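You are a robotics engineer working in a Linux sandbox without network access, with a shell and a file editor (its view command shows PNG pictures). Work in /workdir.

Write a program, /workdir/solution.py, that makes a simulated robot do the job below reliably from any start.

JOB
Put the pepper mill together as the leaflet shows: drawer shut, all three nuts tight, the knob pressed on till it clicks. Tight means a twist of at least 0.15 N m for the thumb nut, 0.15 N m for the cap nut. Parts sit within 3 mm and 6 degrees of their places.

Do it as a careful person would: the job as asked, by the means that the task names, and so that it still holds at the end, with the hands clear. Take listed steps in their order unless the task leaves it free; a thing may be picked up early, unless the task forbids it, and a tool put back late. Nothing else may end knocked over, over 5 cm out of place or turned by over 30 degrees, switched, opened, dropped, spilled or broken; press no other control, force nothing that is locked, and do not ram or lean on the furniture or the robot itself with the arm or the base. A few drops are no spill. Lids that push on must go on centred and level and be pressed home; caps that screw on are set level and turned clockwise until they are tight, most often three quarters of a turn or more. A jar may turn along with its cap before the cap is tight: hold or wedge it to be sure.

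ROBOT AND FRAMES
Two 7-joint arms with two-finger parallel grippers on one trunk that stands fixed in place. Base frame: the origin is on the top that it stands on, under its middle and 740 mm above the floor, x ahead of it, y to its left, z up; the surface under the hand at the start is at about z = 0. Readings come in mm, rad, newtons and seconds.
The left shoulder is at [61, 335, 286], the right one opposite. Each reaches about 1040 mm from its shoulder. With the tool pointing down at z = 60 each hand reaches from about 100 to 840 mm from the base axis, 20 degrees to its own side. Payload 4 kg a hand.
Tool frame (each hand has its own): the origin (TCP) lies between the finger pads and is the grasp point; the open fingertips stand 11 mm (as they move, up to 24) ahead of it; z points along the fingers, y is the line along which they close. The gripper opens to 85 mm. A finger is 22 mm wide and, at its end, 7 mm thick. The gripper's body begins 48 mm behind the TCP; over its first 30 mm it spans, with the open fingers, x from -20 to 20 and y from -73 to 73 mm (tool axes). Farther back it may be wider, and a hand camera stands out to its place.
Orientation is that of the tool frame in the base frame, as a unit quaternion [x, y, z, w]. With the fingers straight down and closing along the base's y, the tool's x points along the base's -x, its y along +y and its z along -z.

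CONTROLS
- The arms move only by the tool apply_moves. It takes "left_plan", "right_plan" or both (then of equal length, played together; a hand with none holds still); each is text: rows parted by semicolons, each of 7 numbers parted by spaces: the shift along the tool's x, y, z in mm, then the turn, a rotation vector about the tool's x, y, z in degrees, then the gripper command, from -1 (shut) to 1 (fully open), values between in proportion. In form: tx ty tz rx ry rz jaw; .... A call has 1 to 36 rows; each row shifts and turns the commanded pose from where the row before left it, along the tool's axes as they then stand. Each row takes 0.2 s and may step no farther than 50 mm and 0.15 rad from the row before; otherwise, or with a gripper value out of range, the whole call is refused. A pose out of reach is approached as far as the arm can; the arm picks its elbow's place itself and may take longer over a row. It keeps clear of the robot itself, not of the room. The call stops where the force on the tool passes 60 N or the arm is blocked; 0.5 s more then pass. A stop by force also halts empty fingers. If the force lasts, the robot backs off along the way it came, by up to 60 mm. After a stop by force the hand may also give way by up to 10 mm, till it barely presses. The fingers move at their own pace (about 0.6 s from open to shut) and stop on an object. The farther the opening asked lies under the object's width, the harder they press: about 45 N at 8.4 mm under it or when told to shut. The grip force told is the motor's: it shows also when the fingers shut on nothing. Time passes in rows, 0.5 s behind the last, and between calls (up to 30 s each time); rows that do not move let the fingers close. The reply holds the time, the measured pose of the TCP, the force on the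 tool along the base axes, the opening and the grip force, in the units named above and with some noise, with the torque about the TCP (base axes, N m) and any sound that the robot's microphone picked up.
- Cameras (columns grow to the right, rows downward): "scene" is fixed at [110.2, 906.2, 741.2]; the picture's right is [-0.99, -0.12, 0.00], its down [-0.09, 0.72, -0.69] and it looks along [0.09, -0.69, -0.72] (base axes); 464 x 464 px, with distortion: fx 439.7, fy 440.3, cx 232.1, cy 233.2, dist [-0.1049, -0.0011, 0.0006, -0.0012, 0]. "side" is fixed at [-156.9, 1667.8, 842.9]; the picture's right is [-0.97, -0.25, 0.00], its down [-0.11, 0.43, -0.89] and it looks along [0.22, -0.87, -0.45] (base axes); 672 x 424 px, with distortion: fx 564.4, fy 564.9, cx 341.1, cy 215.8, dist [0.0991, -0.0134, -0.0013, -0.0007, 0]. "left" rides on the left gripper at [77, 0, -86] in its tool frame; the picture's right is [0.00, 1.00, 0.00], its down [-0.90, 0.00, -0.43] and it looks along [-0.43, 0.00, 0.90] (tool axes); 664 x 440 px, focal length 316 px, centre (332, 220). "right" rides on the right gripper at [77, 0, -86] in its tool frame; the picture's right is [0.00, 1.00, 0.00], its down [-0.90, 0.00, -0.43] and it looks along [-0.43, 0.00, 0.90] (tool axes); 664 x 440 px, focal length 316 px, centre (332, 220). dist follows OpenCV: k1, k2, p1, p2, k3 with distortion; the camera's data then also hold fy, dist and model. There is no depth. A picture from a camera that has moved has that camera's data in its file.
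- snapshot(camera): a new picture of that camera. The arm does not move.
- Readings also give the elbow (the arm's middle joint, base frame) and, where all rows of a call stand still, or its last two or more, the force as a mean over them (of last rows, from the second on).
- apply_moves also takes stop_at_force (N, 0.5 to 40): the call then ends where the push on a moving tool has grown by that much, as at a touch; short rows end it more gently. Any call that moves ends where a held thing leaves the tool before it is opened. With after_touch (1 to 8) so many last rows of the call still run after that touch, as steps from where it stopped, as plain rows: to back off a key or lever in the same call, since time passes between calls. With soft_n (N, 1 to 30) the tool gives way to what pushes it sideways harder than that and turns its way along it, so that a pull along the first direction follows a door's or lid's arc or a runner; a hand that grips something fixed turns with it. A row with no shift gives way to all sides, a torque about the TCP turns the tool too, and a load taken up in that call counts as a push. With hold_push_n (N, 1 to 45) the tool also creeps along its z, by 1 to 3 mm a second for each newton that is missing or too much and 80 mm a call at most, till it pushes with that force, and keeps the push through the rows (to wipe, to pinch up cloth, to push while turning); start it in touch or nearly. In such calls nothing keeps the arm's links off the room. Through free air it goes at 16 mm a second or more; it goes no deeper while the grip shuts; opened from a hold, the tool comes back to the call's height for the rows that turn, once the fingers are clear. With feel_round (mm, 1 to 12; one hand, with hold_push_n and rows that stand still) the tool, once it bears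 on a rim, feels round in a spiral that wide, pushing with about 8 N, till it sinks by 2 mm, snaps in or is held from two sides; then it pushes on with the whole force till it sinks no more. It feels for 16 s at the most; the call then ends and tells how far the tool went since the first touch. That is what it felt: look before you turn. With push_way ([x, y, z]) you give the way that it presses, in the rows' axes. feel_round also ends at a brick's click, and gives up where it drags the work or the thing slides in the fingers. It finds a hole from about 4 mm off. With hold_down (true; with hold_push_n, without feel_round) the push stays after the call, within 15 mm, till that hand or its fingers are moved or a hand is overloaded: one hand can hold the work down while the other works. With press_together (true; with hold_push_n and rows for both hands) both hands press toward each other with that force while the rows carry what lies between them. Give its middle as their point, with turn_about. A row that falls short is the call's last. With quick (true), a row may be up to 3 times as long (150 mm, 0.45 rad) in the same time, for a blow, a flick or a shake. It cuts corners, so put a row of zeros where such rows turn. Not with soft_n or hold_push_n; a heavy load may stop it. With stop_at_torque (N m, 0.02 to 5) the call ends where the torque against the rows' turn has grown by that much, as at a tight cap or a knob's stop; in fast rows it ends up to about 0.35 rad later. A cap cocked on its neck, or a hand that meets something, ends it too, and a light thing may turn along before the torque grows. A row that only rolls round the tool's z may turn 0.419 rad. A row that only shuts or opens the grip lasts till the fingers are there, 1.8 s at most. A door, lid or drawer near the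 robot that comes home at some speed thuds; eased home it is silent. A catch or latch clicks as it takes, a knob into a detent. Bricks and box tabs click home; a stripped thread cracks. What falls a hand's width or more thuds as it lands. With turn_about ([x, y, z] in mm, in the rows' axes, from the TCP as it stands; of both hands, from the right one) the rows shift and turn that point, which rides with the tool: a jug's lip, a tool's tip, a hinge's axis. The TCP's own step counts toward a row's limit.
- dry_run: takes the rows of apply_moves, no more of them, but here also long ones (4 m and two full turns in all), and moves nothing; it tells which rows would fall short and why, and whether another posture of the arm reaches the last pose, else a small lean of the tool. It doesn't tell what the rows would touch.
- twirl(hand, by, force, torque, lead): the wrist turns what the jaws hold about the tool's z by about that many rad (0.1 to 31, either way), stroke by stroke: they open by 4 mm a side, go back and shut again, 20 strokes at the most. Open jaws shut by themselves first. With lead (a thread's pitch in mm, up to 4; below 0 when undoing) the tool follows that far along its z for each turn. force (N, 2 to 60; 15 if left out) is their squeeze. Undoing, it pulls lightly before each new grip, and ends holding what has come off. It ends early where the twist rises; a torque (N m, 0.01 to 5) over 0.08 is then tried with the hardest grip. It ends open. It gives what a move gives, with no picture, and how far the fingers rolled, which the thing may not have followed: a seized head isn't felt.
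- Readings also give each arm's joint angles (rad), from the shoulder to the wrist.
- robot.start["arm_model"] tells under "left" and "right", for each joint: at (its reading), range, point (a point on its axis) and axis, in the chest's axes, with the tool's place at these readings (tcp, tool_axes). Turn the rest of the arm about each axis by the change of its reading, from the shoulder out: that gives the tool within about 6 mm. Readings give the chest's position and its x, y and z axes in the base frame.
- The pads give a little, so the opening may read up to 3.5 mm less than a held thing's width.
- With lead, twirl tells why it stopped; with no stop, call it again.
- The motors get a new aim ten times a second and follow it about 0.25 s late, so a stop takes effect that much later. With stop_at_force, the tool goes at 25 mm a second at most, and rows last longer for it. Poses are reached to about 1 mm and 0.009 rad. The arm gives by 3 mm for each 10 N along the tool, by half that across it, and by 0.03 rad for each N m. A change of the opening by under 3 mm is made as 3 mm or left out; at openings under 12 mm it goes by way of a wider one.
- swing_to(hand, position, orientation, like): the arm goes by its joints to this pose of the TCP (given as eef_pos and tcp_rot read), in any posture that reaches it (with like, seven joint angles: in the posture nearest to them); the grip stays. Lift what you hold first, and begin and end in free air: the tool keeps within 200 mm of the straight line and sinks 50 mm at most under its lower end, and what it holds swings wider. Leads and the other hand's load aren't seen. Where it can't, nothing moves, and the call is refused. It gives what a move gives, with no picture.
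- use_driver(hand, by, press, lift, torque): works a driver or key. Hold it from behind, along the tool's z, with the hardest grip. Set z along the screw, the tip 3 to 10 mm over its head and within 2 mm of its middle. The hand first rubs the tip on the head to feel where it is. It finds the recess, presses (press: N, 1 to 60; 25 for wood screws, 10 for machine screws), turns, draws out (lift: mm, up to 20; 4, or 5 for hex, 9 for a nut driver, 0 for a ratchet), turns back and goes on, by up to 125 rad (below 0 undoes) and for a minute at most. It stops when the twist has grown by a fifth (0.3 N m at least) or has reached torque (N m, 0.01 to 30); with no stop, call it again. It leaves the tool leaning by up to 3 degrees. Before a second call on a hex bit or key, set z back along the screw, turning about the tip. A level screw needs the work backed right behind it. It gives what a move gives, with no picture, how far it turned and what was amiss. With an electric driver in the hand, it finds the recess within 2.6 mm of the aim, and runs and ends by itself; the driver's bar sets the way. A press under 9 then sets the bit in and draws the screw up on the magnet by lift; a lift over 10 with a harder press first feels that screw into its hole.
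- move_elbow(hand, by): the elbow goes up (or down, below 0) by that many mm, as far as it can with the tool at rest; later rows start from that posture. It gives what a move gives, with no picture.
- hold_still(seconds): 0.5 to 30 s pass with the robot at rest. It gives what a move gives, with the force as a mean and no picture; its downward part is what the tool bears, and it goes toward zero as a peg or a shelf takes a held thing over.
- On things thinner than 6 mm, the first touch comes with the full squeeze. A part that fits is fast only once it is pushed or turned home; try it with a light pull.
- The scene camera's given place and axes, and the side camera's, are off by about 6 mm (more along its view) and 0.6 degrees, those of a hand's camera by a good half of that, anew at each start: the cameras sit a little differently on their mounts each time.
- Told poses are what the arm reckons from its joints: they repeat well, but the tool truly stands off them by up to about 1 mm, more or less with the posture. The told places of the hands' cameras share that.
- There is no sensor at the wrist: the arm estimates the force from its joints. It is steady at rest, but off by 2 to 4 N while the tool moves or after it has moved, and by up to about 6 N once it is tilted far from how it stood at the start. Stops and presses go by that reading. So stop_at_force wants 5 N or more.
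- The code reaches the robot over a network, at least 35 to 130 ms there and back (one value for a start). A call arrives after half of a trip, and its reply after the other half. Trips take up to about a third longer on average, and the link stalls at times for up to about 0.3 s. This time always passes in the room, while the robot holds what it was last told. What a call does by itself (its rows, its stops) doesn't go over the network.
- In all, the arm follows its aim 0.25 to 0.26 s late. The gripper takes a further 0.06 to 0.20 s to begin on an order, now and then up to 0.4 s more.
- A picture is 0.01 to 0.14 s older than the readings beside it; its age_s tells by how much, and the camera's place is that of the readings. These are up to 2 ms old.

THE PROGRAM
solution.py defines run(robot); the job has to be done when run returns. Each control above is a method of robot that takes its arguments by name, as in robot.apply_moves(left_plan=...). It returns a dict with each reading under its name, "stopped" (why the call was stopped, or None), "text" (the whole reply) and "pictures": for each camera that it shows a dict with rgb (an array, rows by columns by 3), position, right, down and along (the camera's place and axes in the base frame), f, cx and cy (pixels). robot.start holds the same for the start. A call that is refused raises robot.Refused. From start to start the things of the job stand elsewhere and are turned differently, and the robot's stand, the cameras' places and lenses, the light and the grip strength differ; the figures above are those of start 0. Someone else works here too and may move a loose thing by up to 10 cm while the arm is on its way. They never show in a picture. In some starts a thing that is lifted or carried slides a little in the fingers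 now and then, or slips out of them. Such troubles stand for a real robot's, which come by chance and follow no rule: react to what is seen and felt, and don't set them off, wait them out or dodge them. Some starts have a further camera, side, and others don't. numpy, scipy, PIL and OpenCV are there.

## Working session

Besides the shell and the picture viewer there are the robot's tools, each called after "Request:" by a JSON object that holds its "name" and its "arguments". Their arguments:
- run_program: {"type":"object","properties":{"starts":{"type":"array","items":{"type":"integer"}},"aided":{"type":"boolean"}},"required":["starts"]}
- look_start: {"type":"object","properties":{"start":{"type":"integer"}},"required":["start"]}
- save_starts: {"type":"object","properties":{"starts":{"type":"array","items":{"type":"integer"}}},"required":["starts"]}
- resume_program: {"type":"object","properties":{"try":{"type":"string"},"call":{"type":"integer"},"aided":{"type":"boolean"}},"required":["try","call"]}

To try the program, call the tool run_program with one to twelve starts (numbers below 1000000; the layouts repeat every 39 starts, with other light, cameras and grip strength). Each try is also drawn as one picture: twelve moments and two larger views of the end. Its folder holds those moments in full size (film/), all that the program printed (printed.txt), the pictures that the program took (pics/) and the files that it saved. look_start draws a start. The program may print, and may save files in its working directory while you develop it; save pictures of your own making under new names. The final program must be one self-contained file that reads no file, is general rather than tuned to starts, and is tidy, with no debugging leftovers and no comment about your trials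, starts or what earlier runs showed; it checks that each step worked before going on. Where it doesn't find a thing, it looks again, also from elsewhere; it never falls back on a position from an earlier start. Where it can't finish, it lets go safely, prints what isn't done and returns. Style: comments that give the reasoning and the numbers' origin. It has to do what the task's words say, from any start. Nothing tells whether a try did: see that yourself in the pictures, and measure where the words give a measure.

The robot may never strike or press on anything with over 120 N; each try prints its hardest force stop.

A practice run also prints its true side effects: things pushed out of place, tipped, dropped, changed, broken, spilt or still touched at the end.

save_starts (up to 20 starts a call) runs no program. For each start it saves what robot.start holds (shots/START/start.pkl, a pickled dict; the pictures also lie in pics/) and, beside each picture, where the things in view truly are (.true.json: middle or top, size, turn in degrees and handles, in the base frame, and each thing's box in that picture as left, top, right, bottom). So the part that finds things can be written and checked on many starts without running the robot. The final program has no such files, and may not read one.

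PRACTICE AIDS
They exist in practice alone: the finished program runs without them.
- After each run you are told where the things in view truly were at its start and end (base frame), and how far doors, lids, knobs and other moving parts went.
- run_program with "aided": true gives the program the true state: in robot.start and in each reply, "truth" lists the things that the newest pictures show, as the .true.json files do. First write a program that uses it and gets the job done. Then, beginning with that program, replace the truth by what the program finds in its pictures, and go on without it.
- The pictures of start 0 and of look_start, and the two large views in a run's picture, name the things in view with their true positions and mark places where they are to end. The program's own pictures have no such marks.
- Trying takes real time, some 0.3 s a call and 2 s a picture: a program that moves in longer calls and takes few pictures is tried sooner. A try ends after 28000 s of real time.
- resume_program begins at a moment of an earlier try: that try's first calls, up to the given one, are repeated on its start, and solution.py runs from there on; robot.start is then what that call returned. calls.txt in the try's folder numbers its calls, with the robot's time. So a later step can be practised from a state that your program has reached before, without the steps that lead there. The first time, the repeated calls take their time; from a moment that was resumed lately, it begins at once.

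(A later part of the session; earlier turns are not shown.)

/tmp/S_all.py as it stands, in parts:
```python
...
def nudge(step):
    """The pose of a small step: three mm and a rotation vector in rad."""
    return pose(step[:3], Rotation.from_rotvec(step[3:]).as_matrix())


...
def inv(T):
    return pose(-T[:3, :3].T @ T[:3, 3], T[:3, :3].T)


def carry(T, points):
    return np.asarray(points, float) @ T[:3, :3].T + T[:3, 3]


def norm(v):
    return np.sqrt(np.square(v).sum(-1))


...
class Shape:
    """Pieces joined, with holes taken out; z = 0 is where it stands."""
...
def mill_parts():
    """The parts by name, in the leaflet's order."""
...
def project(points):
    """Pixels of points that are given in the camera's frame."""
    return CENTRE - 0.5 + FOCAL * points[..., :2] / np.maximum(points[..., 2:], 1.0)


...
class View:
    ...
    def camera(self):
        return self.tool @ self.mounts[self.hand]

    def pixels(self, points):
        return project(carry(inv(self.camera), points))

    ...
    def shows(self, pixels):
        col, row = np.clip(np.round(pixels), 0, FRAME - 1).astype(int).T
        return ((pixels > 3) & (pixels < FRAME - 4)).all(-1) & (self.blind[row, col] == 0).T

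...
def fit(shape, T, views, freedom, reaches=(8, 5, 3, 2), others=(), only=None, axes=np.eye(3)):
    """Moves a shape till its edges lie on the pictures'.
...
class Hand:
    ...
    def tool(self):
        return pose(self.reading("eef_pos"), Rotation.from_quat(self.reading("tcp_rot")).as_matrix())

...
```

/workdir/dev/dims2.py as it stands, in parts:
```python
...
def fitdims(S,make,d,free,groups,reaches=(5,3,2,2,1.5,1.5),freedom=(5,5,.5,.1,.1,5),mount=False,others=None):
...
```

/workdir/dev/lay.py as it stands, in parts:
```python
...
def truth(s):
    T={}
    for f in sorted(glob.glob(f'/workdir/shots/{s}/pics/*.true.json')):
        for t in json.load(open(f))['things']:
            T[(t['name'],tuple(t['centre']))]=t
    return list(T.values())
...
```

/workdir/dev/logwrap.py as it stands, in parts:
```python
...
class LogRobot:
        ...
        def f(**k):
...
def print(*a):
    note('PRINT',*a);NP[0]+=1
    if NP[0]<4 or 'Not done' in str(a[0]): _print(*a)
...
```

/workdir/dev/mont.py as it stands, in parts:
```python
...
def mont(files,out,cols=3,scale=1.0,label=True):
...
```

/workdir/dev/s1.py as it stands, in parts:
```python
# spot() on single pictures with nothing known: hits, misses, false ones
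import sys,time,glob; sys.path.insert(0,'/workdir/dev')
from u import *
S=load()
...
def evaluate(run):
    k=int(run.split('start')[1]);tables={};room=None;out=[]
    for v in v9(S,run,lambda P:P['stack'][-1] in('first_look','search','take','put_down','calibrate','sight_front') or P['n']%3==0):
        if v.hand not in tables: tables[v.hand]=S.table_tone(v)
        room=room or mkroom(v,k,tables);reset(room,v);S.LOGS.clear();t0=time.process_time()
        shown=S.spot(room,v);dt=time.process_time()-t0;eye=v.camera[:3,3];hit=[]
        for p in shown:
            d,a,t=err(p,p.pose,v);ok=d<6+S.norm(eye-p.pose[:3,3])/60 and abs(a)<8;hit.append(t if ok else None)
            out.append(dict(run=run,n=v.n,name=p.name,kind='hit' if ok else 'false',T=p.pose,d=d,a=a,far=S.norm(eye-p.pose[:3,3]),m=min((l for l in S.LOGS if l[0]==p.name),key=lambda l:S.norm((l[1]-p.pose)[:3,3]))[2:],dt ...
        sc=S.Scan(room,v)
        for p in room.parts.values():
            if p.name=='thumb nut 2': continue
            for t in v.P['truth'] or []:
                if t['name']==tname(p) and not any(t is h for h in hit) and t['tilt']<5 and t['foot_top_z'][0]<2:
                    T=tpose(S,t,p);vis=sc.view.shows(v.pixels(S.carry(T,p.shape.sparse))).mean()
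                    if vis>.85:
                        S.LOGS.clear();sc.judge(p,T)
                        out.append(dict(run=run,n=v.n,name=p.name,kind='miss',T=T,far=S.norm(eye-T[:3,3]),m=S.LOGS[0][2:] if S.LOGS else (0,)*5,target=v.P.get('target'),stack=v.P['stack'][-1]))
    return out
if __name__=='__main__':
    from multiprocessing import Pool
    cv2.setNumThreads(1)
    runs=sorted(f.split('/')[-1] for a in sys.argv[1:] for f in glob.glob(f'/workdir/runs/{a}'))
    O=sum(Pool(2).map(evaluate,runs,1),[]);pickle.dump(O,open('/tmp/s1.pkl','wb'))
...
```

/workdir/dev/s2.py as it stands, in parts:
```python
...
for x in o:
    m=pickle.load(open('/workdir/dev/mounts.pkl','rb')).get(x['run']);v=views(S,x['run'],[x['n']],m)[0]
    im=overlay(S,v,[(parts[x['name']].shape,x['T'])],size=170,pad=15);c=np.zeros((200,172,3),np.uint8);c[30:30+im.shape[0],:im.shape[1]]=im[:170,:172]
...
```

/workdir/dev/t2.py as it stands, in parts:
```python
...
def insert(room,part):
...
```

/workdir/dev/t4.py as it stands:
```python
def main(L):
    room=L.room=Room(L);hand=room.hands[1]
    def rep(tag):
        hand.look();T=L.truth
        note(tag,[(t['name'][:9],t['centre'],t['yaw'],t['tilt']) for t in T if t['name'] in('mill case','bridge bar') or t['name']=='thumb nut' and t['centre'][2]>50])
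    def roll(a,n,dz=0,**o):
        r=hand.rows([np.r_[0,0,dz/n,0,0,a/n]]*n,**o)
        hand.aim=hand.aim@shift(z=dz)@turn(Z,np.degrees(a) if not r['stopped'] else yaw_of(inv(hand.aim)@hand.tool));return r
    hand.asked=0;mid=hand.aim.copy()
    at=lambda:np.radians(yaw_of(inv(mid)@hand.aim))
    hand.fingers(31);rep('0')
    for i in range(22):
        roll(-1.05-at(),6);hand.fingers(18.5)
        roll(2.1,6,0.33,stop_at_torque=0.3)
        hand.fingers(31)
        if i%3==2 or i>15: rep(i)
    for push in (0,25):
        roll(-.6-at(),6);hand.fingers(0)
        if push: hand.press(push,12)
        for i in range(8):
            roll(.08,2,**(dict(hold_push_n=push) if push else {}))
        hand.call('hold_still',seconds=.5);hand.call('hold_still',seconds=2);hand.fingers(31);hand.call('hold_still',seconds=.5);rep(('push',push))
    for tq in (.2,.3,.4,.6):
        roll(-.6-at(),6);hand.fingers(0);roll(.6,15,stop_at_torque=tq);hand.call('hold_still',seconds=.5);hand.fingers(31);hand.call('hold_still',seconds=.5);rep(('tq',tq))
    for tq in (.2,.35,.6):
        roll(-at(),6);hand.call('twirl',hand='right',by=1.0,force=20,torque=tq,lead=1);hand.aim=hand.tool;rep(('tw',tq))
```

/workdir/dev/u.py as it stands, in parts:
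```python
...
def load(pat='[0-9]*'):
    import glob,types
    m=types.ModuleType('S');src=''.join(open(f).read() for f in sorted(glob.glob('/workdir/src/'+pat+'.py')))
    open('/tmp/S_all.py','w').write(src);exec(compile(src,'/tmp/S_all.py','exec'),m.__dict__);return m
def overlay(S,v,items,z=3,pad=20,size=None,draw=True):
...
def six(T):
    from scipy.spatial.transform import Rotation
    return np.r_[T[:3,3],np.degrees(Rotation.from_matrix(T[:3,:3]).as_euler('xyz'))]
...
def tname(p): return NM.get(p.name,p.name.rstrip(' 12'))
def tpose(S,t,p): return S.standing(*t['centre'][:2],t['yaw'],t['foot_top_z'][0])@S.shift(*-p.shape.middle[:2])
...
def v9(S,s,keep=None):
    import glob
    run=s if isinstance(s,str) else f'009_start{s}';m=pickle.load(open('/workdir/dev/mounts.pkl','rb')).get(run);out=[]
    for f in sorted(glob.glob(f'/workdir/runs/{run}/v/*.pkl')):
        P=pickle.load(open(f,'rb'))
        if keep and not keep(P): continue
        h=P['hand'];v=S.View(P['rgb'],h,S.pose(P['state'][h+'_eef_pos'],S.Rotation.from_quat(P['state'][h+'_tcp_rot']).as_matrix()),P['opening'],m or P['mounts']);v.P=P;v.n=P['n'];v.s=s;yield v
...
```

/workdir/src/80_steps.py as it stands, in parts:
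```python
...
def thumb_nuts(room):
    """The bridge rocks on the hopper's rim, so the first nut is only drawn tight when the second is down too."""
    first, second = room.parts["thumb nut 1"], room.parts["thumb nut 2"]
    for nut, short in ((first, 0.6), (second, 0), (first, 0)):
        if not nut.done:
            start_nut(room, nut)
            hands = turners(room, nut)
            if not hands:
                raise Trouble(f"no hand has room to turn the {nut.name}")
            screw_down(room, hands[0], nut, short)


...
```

```bash
cd /workdir && cat > dev/ba.py <<'EOF'
# true mounts by triangulating the small loose parts over all pictures of a run
import sys,time,glob; sys.path.insert(0,'/workdir/dev')
from s1 import *
def ev(run):
    parts=S.mill_parts();M0=pickle.load(open('/workdir/dev/mounts.pkl','rb')).get(run);obs={h:[] for h in S.HANDS}
    for v in v9(S,run,lambda P:P['n']<600):
        for p in parts.values():
            if p.name not in('thumb nut 1','spacer','cap nut','knob','crank','bridge'): continue
            for t in v.P['truth'] or []:
                if t['name']==tname(p) and t['tilt']<2 and t['foot_top_z'][0]<2:
                    T=tpose(S,t,p)
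                    if v.shows(v.pixels(S.carry(T,p.shape.hull))).all() and S.norm(v.camera[:3,3]-T[:3,3])<520:
                        T1,sh=S.fit(p.shape,T,[v],(3,3,0,0,0,2*bool(p.symmetry)),(5,3,2))
                        if sh>.85: obs[v.hand].append((v.tool,v.pixels(S.carry(T1,p.shape.middle)),tuple(t['centre'][:2])+(p.shape.middle[2],)))
    M0=M0 or v.P['mounts']
    from scipy.optimize import least_squares
    out={}
    for h,o in obs.items():
        keys=sorted({x[2] for x in o});idx=[keys.index(x[2]) for x in o];K=np.array(keys,float);IT=np.array([S.inv(x[0]) for x in o]);px=np.array([x[1] for x in o])
        def res(x):
            P=K+np.c_[x[6:].reshape(-1,2),np.zeros(len(K))];q=(IT[:,:3,:3]@P[idx][...,None])[...,0]+IT[:,:3,3]
            return np.r_[(S.project(S.carry(S.inv(M0[h]@S.nudge(x[:6])),q))-px).ravel(),x[6:]/1.]
        r=least_squares(res,np.zeros(6+2*len(K)),loss='soft_l1');out[h]=M0[h]@S.nudge(r.x[:6])
        print(run,h,len(o),six(S.nudge(r.x[:6])),'rms %.2f'%r.fun.std(),flush=True)
    return out
if __name__=='__main__':
    from multiprocessing import Pool
    runs=sorted(f.split('/')[-1] for a in sys.argv[1:] for f in glob.glob(f'/workdir/runs/{a}'))
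    pickle.dump(dict(zip(runs,Pool(2).map(ev,runs,1))),open('/workdir/dev/mounts_ba.pkl','wb'))
EOF
export OMP_NUM_THREADS=1 OPENBLAS_NUM_THREADS=1; python dev/ba.py '009*'
```

```text
009_start0 left 68 [-0.73 -0.31  0.35 -0.08  0.09  0.07] rms 0.35
009_start0 right 25 [-0.2  -0.06  0.58  0.04  0.05  0.12] rms 0.29
009_start1 left 67 [ 1.08  0.44 -0.08 -0.   -0.28  0.33] rms 0.33
009_start1 right 82 [ 0.52  0.09  0.43  0.03 -0.16  0.08] rms 0.34
009_start12 left 132 [-0.02  0.17  0.35  0.03 -0.04  0.44] rms 0.36
009_start12 right 14 [ 0.6   1.02  0.5   0.22 -0.09 -0.17] rms 0.23
009_start19 left 78 [ 0.16  0.83  0.4   0.2  -0.03  0.3 ] rms 0.38
009_start19 right 50 [ 0.12 -0.1   0.23 -0.04 -0.02 -0.13] rms 0.33
009_start27 left 109 [-0.49 -0.55  0.43 -0.11  0.16 -0.22] rms 0.35
009_start27 right 75 [-0.43 -0.2   0.61 -0.02  0.08  0.14] rms 0.27
009_start31 left 88 [-0.44 -0.25  0.38 -0.05  0.14 -0.28] rms 0.29
009_start31 right 68 [ 0.02 -0.24  0.72 -0.03 -0.03  0.02] rms 0.26
009_start4 left 51 [-0.27  0.49  0.83  0.12  0.01  0.09] rms 0.30
009_start4 right 56 [ 0.26  1.41  0.19  0.29 -0.02  0.13] rms 0.32
009_start8 left 43 [-0.99  1.41  0.32  0.32  0.23  0.14] rms 0.37
009_start8 right 14 [ 1.21 -0.67  0.25 -0.08 -0.18 -0.13] rms 0.19
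```

```bash
cd /workdir && cp dev/mounts.pkl dev/mounts_cal.pkl && cp dev/mounts_ba.pkl dev/mounts.pkl && cat > dev/d15.py <<'EOF'
import sys; sys.path.insert(0,'/workdir/dev')
from s1 import *
from dims2 import fitdims
parts=S.mill_parts();print({t['name']:t['size'] for t in truth(0)})
def groups(name,limit=40):
    p=parts[name];G=[];near=lambda P:[t for t in P['truth'] or [] if t['name']==tname(p) and t['tilt']<2 and S.norm(np.array(t['centre'])-P['position'])<260 and not any(l[0][:5]==name[:5] for l in P['loads'].values())]
    for s in (0,1,4,8,12,19,27,31):
        c={}
        for v in v9(S,s,lambda P:near(P) and P['n']<700):
            for t in near(v.P):
                z=t['foot_top_z'][0];T=tpose(S,t,p)
                if c.get(z>3,0)>=3 or v.shows(v.pixels(S.carry(T,p.shape.hull))).mean()<.9: continue
                oth=[(parts[n].shape,x[0]) for n,x in v.P['parts'].items() if x[1] and n[:5]!=name[:5] and n not in [l[0] for l in v.P['loads'].values()] and S.norm(x[0][:2,3]-T[:2,3])<90]+[(parts[l[0]].shape,v.tool@l[1]) for l in v.P['loads'].values()]
                T,sh=S.fit(p.shape,T,[v],(3,3,0,0,0,2*bool(p.symmetry)),(5,3,2),oth)
                if sh>.6: G.append([T,[v],oth]);c[z>3]=c.get(z>3,0)+1
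    return G
t,B,R=S.turned,S.box,S.rod
models={'ring burr':(lambda a,b,c,d,e:t((a,0),(b-.4,0),(b,1),(b,19),(c,22),(d,22),(a,e)),dict(a=14.4,b=20,c=19.1,d=16.6,e=8)),
'thumb nut 1':(lambda a,b,c,d,e:t((a,0),(b,0),(b,3),(c,e),(c,13),(d,14),(a,14)),dict(a=3.2,b=7.5,c=10.8,d=9.8,e=4.6)),
'spacer':(lambda a,b:t((a,0),(b,0),(b,17),(a,17)),dict(a=5.3,b=8.8)),
'bridge':(lambda a,b,c,d,h:S.Shape([B(-a,a,-b,b,0,h),R(c,0,h,hole=True),R(d,0,h,46,hole=True),R(d,0,h,-46,hole=True)]),dict(a=56.5,b=10.9,c=5.6,d=3.8,h=10)),
'hopper':(lambda a,b,c,d,e:t((a,0),(b,0),(b,e),(c-1.7,27.6),(c-.4,28),(c,28.8),(c-.2,29.4),(c-.6,29.8),(c-1.2,30),(c-2,29.6),(c-2.4,28.8),(a,d)),dict(a=20.6,b=24.3,c=35.7,d=12,e=11)),
'shaft':(lambda a,b,c,d,e,f:t((0,0),(a-1,0),(a,1),(a,e),(b+1,f),(b,25),(b,71),(c,71),(c,80),(d,80),(d,90),(2,91),(0,91)),dict(a=13.5,b=5,c=3.9,d=3,e=6,f=23)),
'crank':(lambda a,b,c,d,e,h:S.Shape([B(-a,a,-a,a,0,9),B(10,68,-b,b,0,8.9),R(c,0,9,68),R(d,9,h,68),B(-e,e,-e,e,0,9,hole=True)],1.2),dict(a=11,b=7,c=10,d=3,e=3.9,h=24))}
ims=[]
for n in sys.argv[1:] or models:
    G=groups(n);print(n,len(G),end=' ');sh=fitdims(S,*models[n],list(models[n][1]),G,(2.5,2,2,1.5,1.5),(5,5,.05,.1,.1,5))
    G.sort(key=lambda g:(g[0][2,3]>3,S.norm(g[0][:3,3]-g[1][0].camera[:3,3])))
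    for g in (G[0],G[2],G[-4]): ims.append(overlay(S,g[1][0],[(sh,g[0])],size=190,pad=6,draw=False))
mont(ims,'/workdir/pics/d15.png',7,label=False)
EOF
python dev/d15.py
```

```text
{'mill case': [124.0, 124.0, 121.0], 'mill drawer': [98.0, 124.0, 40.0], 'ring burr': [40.0, 40.0, 22.0], 'burr shaft': [27.0, 27.0, 91.0], 'hopper': [72.0, 72.0, 30.0], 'bridge bar': [114.0, 22.0, 10.0], 'spacer sleeve': [18.0, 18.0, 17.0], 'crank': [89.0, 22.0, 24.0], 'thumb nut': [22.0, 22.0, 14.0], 'cap nut': [22.0, 22.0, 19.0], 'wooden knob': [26.0, 26.0, 30.0], 'leaflet': [420.0, 193.0, 265.0]}
ring burr 38 {'a': 14.25, 'b': 19.86, 'c': 19.38, 'd': 16.71, 'e': 8.84} share 0.827 mad 0.268
thumb nut 1 37 {'a': 3.11, 'b': 7.46, 'c': 10.84, 'd': 9.92, 'e': 4.34} share 0.947 mad 0.256
spacer 25 {'a': 5.18, 'b': 8.89} share 0.941 mad 0.22
bridge 32 {'a': 57.02, 'b': 10.98, 'c': 5.66, 'd': 3.7, 'h': 10.03} share 0.953 mad 0.172
hopper 32 {'a': 20.74, 'b': 25.6, 'c': 35.71, 'd': 11.58, 'e': 10.88} share 0.889 mad 0.357
shaft 35 {'a': 13.58, 'b': 5.02, 'c': 4.06, 'd': 2.92, 'e': 6.01, 'f': 22.53} share 0.756 mad 0.315
crank 20 {'a': 10.93, 'b': 6.77, 'c': 9.82, 'd': 2.86, 'e': 3.93, 'h': 22.6} share 0.902 mad 0.298
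```

View /workdir/pics/d15.png

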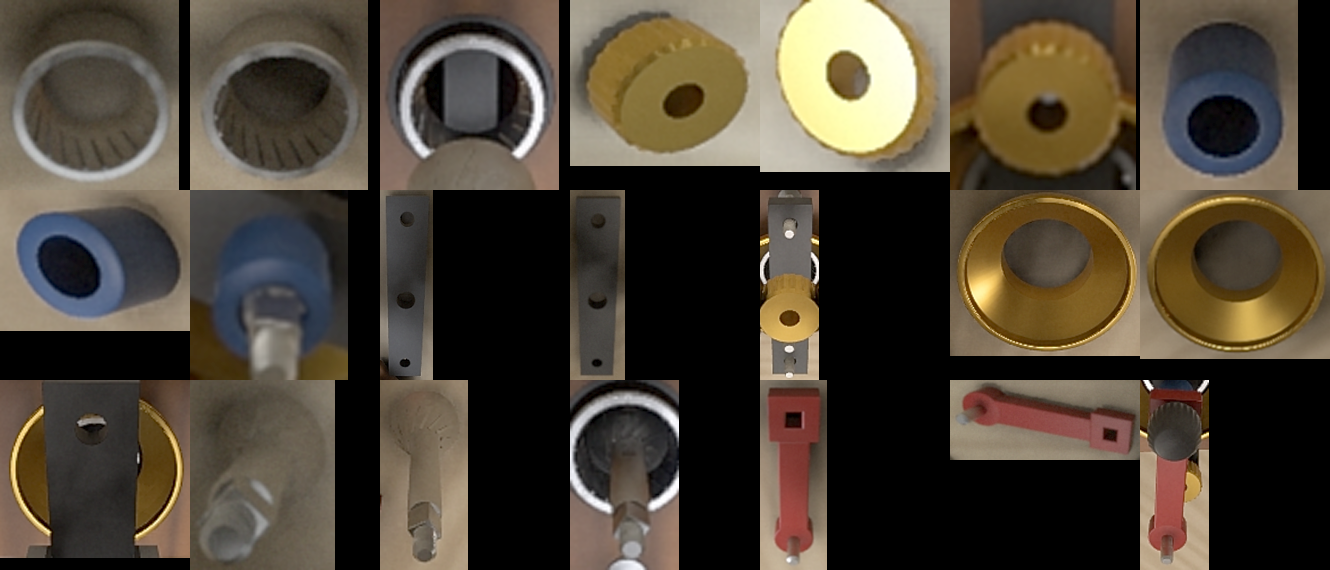

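```bash
cd /workdir && python - <<'EOF'
import pickle,glob,numpy as np
for s in (0,1,4,8,12,19,27,31):
    last={};held=set()
    for f in sorted(glob.glob(f'/workdir/runs/009_start{s}/v/*.pkl')):
        P=pickle.load(open(f,'rb'))
        for l in P['loads'].values(): held.add(l[0][:4])
        for t in P['truth'] or []:
            n=t['name']
            if n=='thumb nut' or t['foot_top_z'][0]>3: continue
            h=[x for x in held if x in n]
            if n in last and not h and np.hypot(*(np.array(t['centre'])-last[n]['centre'])[:2])>15: print(s,P['n'],n,last[n]['centre'],last[n]['yaw'],t['centre'],t['yaw'],t['tilt'],P['stack'][-2:],P['target'])
            last[n]=t;held-=set(h)
EOF
```

```text
0 363 mill case [359.0, 183.0, 61.0] -1.0 [369.0, 216.0, 61.0] -48.0 0 ['thumb_nuts', 'screw_down'] thumb nut 1
0 378 mill case [369.0, 216.0, 61.0] -48.0 [409.0, 233.0, 61.0] -110.0 0 ['thumb_nuts', 'screw_down'] thumb nut 1
0 391 mill case [409.0, 233.0, 61.0] -110.0 [405.0, 256.0, 61.0] -130.0 0 ['thumb_nuts', 'screw_down'] thumb nut 1
0 799 wooden knob [265.0, -163.0, 15.0] -7.0 [295.0, 39.0, 15.0] 17.0 135 ['attempt', 'search'] None
1 47 cap nut [366.0, -107.0, 10.0] 163.0 [399.0, -60.0, 10.0] 161.0 0 ['restage', 'take'] cap nut
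1 168 mill case [335.0, -91.0, 61.0] 177.0 [334.0, -116.0, 61.0] 177.0 0 ['unload', 'put_down'] drawer
4 50 crank [408.0, -374.0, 12.0] -55.0 [457.0, -328.0, 12.0] -39.0 0 ['restage', 'take'] crank
4 155 mill case [351.0, -201.0, 61.0] 16.0 [333.0, -142.0, 61.0] 16.0 0 ['unload', 'put_down'] drawer
4 189 mill case [333.0, -142.0, 61.0] 16.0 [317.0, -86.0, 61.0] 16.0 0 ['unload', 'put_down'] drawer
4 503 mill case [357.0, -176.0, 61.0] 13.0 [346.0, -138.0, 61.0] -47.0 0 ['thumb_nuts', 'screw_down'] thumb nut 1
4 516 mill case [346.0, -138.0, 61.0] -47.0 [336.0, -125.0, 61.0] -71.0 0 ['thumb_nuts', 'screw_down'] thumb nut 1
4 543 mill case [331.0, -115.0, 61.0] -95.0 [347.0, -213.0, 61.0] 91.0 0 ['thumb_nuts', 'screw_down'] thumb nut 1
8 95 mill drawer [446.0, 332.0, 20.0] -62.0 [427.0, 390.0, 20.0] -65.0 0 ['fetch', 'take'] drawer
8 215 mill drawer [224.0, 1.0, 20.0] -30.0 [256.0, -10.0, 20.0] 43.0 0 ['attempt', 'search'] None
12 137 mill case [329.0, -152.0, 61.0] -41.0 [369.0, -107.0, 61.0] -41.0 0 ['attempt', 'slide_drawer'] None
12 198 mill case [329.0, -151.0, 61.0] -42.0 [369.0, -105.0, 61.0] -41.0 0 ['attempt', 'slide_drawer'] None
12 300 mill case [332.0, -146.0, 61.0] -40.0 [369.0, -100.0, 61.0] -40.0 0 ['attempt', 'slide_drawer'] None
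12 383 mill drawer [150.0, -74.0, 20.0] -30.0 [100.0, -50.0, 20.0] -31.0 0 ['fetch', 'take'] drawer
12 436 mill case [336.0, -141.0, 61.0] -39.0 [356.0, -114.0, 61.0] -38.0 0 ['unload', 'put_down'] drawer
31 160 mill case [212.0, -28.0, 61.0] -3.0 [217.0, 33.0, 61.0] -4.0 0 ['attempt', 'slide_drawer'] None
31 168 mill case [217.0, 33.0, 61.0] -4.0 [218.0, 64.0, 61.0] -4.0 0 ['slide_drawer', 'shut_drawer'] None
31 168 bridge bar [318.0, 135.0, 5.0] -122.0 [327.0, 149.0, 5.0] -128.0 0 ['slide_drawer', 'shut_drawer'] None
31 185 ring burr [217.0, -481.0, 11.0] 179.0 [161.0, -488.0, 11.0] -177.0 0 ['restage', 'take'] ring burr
```

```bash
cd /workdir && ls runs/009_start27 | head; python - <<'EOF'
import pickle,glob,numpy as np,re
for s in (27,19,0):
    L={int(l.split()[0]):re.sub(r'.*!! fingers rolled: ','',l.strip())[:22]+l.strip()[-12:]*('stopped' in l) for l in open(f'/workdir/runs/009_start{s}/log.txt') if ' twirl ' in l}
    for f in sorted(glob.glob(f'/workdir/runs/009_start{s}/v/*.pkl')):
        P=pickle.load(open(f,'rb'))
        if 'thumb_nuts' not in P['stack'] or P['stack'][-1]!='screw_down': continue
        tw=[L.pop(k) for k in list(L) if k<P['n']]
        T={n:[t for t in P['truth'] if t['name']==n and t['centre'][2]>50] for n in('thumb nut','bridge bar','hopper','mill case')}
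        g=P['parts']['thumb nut 1'][0][:3,3];T['thumb nut'].sort(key=lambda t:np.linalg.norm(g-t['centre']))
        print(s,P['n'],P['target'][-1],tw,[(t['foot_top_z'][0],t['yaw']) for t in T['thumb nut']],[(t['foot_top_z'],t['tilt']) for t in T['bridge bar']+T['hopper']],T['mill case'][0]['yaw'])
EOF
```

```text
calls.txt
film
film.png
log.txt
pics
printed.txt
solution.py
v
27 381 1 [] [(116.0, 76.0)] [([100.0, 110.0], 0), ([70.0, 100.0], 0)] 135.0
27 389 1 ['16.755 | strokes: 6'] [(113.0, -165.0)] [([100.0, 110.0], 0), ([70.0, 100.0], 0)] 136.0
27 397 1 ['7.069 | strokes: 3'] [(112.0, 151.0)] [([100.0, 110.0], 0), ([70.0, 100.0], 0)] 136.0
27 425 2 [] [(112.0, 151.0), (116.0, -44.0)] [([100.0, 110.0], 0), ([70.0, 100.0], 0)] 136.0
27 435 2 ['17.977 | strokes: 6'] [(112.0, 151.0), (113.0, 5.0)] [([100.0, 110.0], 0), ([70.0, 100.0], 0)] 136.0
27 444 2 ['17.977 | strokes: 6'] [(112.0, 152.0), (110.0, 56.0)] [([100.0, 110.0], 0), ([70.0, 100.0], 0)] 136.0
27 452 2 ['4.869 | strokes: 3 | sue asked for'] [(112.0, 151.0), (109.0, 138.0)] [([99.0, 112.0], 2), ([69.0, 102.0], 2)] 136.0
27 457 1 [] [(112.0, 151.0), (109.0, 138.0)] [([99.0, 112.0], 2), ([69.0, 102.0], 2)] 136.0
27 465 1 ['13.614 | strokes: 5'] [(111.0, -40.0), (110.0, 139.0)] [([100.0, 111.0], 1), ([70.0, 101.0], 1)] 136.0
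27 473 1 ['13.614 | strokes: 5'] [(111.0, -60.0), (110.0, 139.0)] [([100.0, 111.0], 1), ([70.0, 101.0], 1)] 136.0
27 480 1 ['8.517 | strokes: 8'] [(111.0, -69.0), (110.0, 139.0)] [([100.0, 111.0], 1), ([70.0, 101.0], 1)] 136.0
27 488 1 ['7.749 | strokes: 5 | sout 0.34 N m'] [(111.0, -76.0), (110.0, 139.0)] [([100.0, 111.0], 1), ([70.0, 101.0], 1)] 136.0
19 270 1 [] [(116.0, 98.0)] [([100.0, 110.0], 0), ([70.0, 100.0], 0)] -53.0
19 280 1 ['17.802 | strokes: 6'] [(113.0, 157.0)] [([100.0, 110.0], 0), ([70.0, 100.0], 0)] -53.0
19 288 1 ['2.88 | strokes: 2'] [(113.0, -8.0)] [([100.0, 110.0], 0), ([70.0, 100.0], 0)] -53.0
19 316 2 [] [(113.0, -8.0), (116.0, 113.0)] [([100.0, 110.0], 0), ([70.0, 100.0], 0)] -53.0
19 325 2 ['17.977 | strokes: 6'] [(113.0, -7.0), (113.0, 161.0)] [([100.0, 110.0], 0), ([70.0, 100.0], 0)] -52.0
19 334 2 ['17.977 | strokes: 6'] [(113.0, -7.0), (110.0, -147.0)] [([100.0, 110.0], 0), ([70.0, 100.0], 0)] -53.0
19 342 2 ['2.88 | strokes: 3 | stout 0.30 N m'] [(113.0, -7.0), (110.0, 28.0)] [([100.0, 111.0], 1), ([70.0, 101.0], 1)] -53.0
19 347 1 [] [(113.0, -7.0), (110.0, 28.0)] [([100.0, 111.0], 1), ([70.0, 101.0], 1)] -53.0
19 355 1 ['14.783 | strokes: 7 | out 0.28 N m'] [(110.0, 179.0), (110.0, 28.0)] [([100.0, 110.0], 0), ([70.0, 100.0], 0)] -53.0
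0 262 1 [] [(116.0, -150.0)] [([100.0, 110.0], 0), ([70.0, 100.0], 0)] -1.0
0 272 1 ['17.802 | strokes: 6'] [(113.0, -89.0)] [([100.0, 110.0], 0), ([70.0, 100.0], 0)] -1.0
0 280 1 ['7.924 | strokes: 3'] [(112.0, 176.0)] [([100.0, 110.0], 0), ([70.0, 100.0], 0)] -1.0
0 294 1 [] [(112.0, 176.0)] [([100.0, 110.0], 0), ([70.0, 100.0], 0)] -1.0
0 323 2 [] [(112.0, 176.0), (116.0, -91.0)] [([100.0, 110.0], 0), ([70.0, 100.0], 0)] -1.0
0 332 2 ['17.279 | strokes: 6'] [(112.0, 177.0), (113.0, -2.0)] [([100.0, 110.0], 0), ([70.0, 100.0], 0)] -1.0
0 341 2 ['17.279 | strokes: 6'] [(112.0, 177.0), (110.0, 86.0)] [([100.0, 110.0], 0), ([70.0, 100.0], 0)] -1.0
0 349 2 ['7.854 | strokes: 8 | sout 0.42 N m'] [(112.0, 176.0), (110.0, 107.0)] [([99.0, 112.0], 1), ([70.0, 102.0], 1)] -1.0
0 355 1 [] [(112.0, 176.0), (110.0, 107.0)] [([99.0, 112.0], 1), ([70.0, 102.0], 1)] -1.0
0 363 1 ['12.514 | strokes: 9'] [(110.0, -39.0), (110.0, 61.0)] [([100.0, 111.0], 0), ([70.0, 101.0], 0)] -48.0
0 366 1 [] [(110.0, -39.0), (110.0, 61.0)] [([100.0, 111.0], 0), ([70.0, 101.0], 0)] -48.0
0 369 1 [] [(110.0, -39.0), (110.0, 61.0)] [([100.0, 111.0], 0), ([70.0, 101.0], 0)] -48.0
0 378 1 ['7.33 | strokes: 8 | stout 0.38 N m'] [(110.0, -120.0), (110.0, -1.0)] [([100.0, 111.0], 0), ([70.0, 100.0], 0)] -110.0
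0 381 1 [] [(110.0, -120.0), (110.0, -1.0)] [([100.0, 111.0], 0), ([70.0, 100.0], 0)] -110.0
0 384 1 [] [(110.0, -120.0), (110.0, -1.0)] [([100.0, 111.0], 0), ([70.0, 100.0], 0)] -110.0
0 391 1 ['2.932 | strokes: 2 | st on nothing'] [(110.0, -142.0), (110.0, -21.0)] [([100.0, 111.0], 0), ([70.0, 100.0], 0)] -130.0
0 394 1 [] [(110.0, -142.0), (110.0, -21.0)] [([100.0, 111.0], 0), ([70.0, 100.0], 0)] -130.0
0 397 1 [] [(110.0, -142.0), (110.0, -21.0)] [([100.0, 111.0], 0), ([70.0, 100.0], 0)] -130.0
0 405 1 ['5.411 | strokes: 5 | sout 0.49 N m'] [(110.0, -149.0), (110.0, -27.0)] [([100.0, 111.0], 0), ([70.0, 100.0], 0)] -136.0
```

```bash
cd /workdir && grep -n "stop_at_torque" -A1 runs/008_start25/log.txt | grep -v '^--' | sed 's/^[0-9]*[-:]//; s/\[[-0-9.]*, [-0-9.]*, \([0-9.]*\)\] yaw/\1 yaw/; s/tilt[0-9.]* //; s/stop_at_torque//' | cut -c1-170 | tail -24; cat dev/t4.py | head -30
```

```text
70 362s apply r {'': 0.3}132.4 yaw25.4 F[-1.2, -6.0, 1.0] Tz0.00 w18.0 q3=1.47 q7=0.38 
71 363s apply r 131.6 yaw25.8 F[-1.7, -5.2, -0.6] Tz0.00 w31.0 q3=1.46 q7=0.38 
76 370s apply r {'': 0.3}133.2 yaw76.7 F[2.2, -0.8, -1.6] Tz-0.07 w18.7 q3=0.83 q7=0.75 !! stopped in row 4 (right hand): the torque grew by the amount asked; the command
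77 371s apply r 133.2 yaw76.7 F[2.2, -0.9, -1.6] Tz-0.08 w31.0 q3=0.83 q7=0.75 
80 376s apply r {'': 0.3}132.9 yaw25.0 F[-2.0, -6.5, 4.3] Tz0.05 w18.4 q3=1.59 q7=0.50 
81 377s apply r 132.7 yaw24.8 F[0.0, -4.4, 0.7] Tz-0.03 w29.9 q3=1.59 q7=0.50 
86 383s apply r {'': 0.3}132.5 yaw25.2 F[-3.0, -5.3, 1.9] Tz0.07 w18.0 q3=1.59 q7=0.50 
87 385s apply r 132.8 yaw24.2 F[-1.1, -5.3, -0.6] Tz-0.08 w30.2 q3=1.60 q7=0.48 
92 391s apply r {'': 0.3}132.2 yaw25.0 F[-1.0, -4.4, 1.0] Tz0.23 w18.0 q3=1.59 q7=0.50 
93 393s apply r 132.5 yaw24.4 F[0.7, -4.3, -1.7] Tz0.09 w30.2 q3=1.60 q7=0.50 
98 399s apply r {'': 0.3}131.1 yaw25.0 F[0.3, -6.4, 4.2] Tz0.06 w18.0 q3=1.59 q7=0.51 
99 401s apply r 131.4 yaw24.4 F[3.3, -5.0, 0.0] Tz0.02 w31.0 q3=1.60 q7=0.50 
104 408s apply r {'': 0.3}130.8 yaw25.2 F[1.0, -5.3, 1.0] Tz0.02 w18.4 q3=1.59 q7=0.52 
105 410s apply r 131.0 yaw24.7 F[2.1, -4.6, -0.4] Tz0.00 w30.2 q3=1.59 q7=0.51 
110 416s apply r {'': 0.3}129.8 yaw24.8 F[-0.7, 0.2, -0.1] Tz0.03 w18.7 q3=1.58 q7=0.51 
111 417s apply r 129.9 yaw25.3 F[0.6, -3.7, 0.9] Tz0.05 w29.9 q3=1.58 q7=0.52 
149 463s apply r {'': 0.2}39.0 yaw95.8 F[0.0, -1.1, -1.3] Tz-0.02 w0.0 q3=0.42 q7=1.45 !! stopped in row 13 (right hand): the torque grew by the amount asked; the command
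150 464s hold_ r {'seconds': 0.5}39.0 yaw95.7 F[-0.5, -0.7, -1.1] Tz0.03 w0.0 q3=0.42 q7=1.45 
157 474s apply r {'': 0.3}39.8 yaw92.6 F[-1.0, -1.7, -0.9] Tz0.34 w0.0 q3=0.42 q7=1.41 !! stopped in row 14 (right hand): the torque grew by the amount asked; the command
158 475s hold_ r {'seconds': 0.5}39.8 yaw92.6 F[-1.1, -1.5, -1.3] Tz0.36 w0.0 q3=0.42 q7=1.41 
165 485s apply r {'': 0.4}40.5 yaw91.3 F[-0.9, -1.4, -0.5] Tz0.06 w0.0 q3=0.44 q7=1.36 !! stopped in row 14 (right hand): the torque grew by the amount asked; the command
166 486s hold_ r {'seconds': 0.5}40.4 yaw91.1 F[-0.5, -1.1, -0.3] Tz0.06 w0.0 q3=0.44 q7=1.36 
173 496s apply r {'': 0.6}40.3 yaw89.4 F[0.0, -2.2, -2.6] Tz0.37 w0.0 q3=0.44 q7=1.32 !! stopped in row 15 (right hand): the torque grew by the amount asked; the commande
174 497s hold_ r {'seconds': 0.5}40.4 yaw89.4 F[0.1, -2.1, -2.7] Tz0.38 w0.0 q3=0.44 q7=1.32 
def main(L):
    room=L.room=Room(L);hand=room.hands[1]
    def rep(tag):
        hand.look();T=L.truth
        note(tag,[(t['name'][:9],t['centre'],t['yaw'],t['tilt']) for t in T if t['name'] in('mill case','bridge bar') or t['name']=='thumb nut' and t['centre'][2]>50])
    def roll(a,n,dz=0,**o):
        r=hand.rows([np.r_[0,0,dz/n,0,0,a/n]]*n,**o)
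        hand.aim=hand.aim@shift(z=dz)@turn(Z,np.degrees(a) if not r['stopped'] else yaw_of(inv(hand.aim)@hand.tool));return r
    hand.asked=0;mid=hand.aim.copy()
    at=lambda:np.radians(yaw_of(inv(mid)@hand.aim))
    hand.fingers(31);rep('0')
    for i in range(22):
        roll(-1.05-at(),6);hand.fingers(18.5)
        roll(2.1,6,0.33,stop_at_torque=0.3)
        hand.fingers(31)
        if i%3==2 or i>15: rep(i)
    for push in (0,25):
        roll(-.6-at(),6);hand.fingers(0)
        if push: hand.press(push,12)
        for i in range(8):
            roll(.08,2,**(dict(hold_push_n=push) if push else {}))
        hand.call('hold_still',seconds=.5);hand.call('hold_still',seconds=2);hand.fingers(31);hand.call('hold_still',seconds=.5);rep(('push',push))
    for tq in (.2,.3,.4,.6):
        roll(-.6-at(),6);hand.fingers(0);roll(.6,15,stop_at_torque=tq);hand.call('hold_still',seconds=.5);hand.fingers(31);hand.call('hold_still',seconds=.5);rep(('tq',tq))
    for tq in (.2,.35,.6):
        roll(-at(),6);hand.call('twirl',hand='right',by=1.0,force=20,torque=tq,lead=1);hand.aim=hand.tool;rep(('tw',tq))
```

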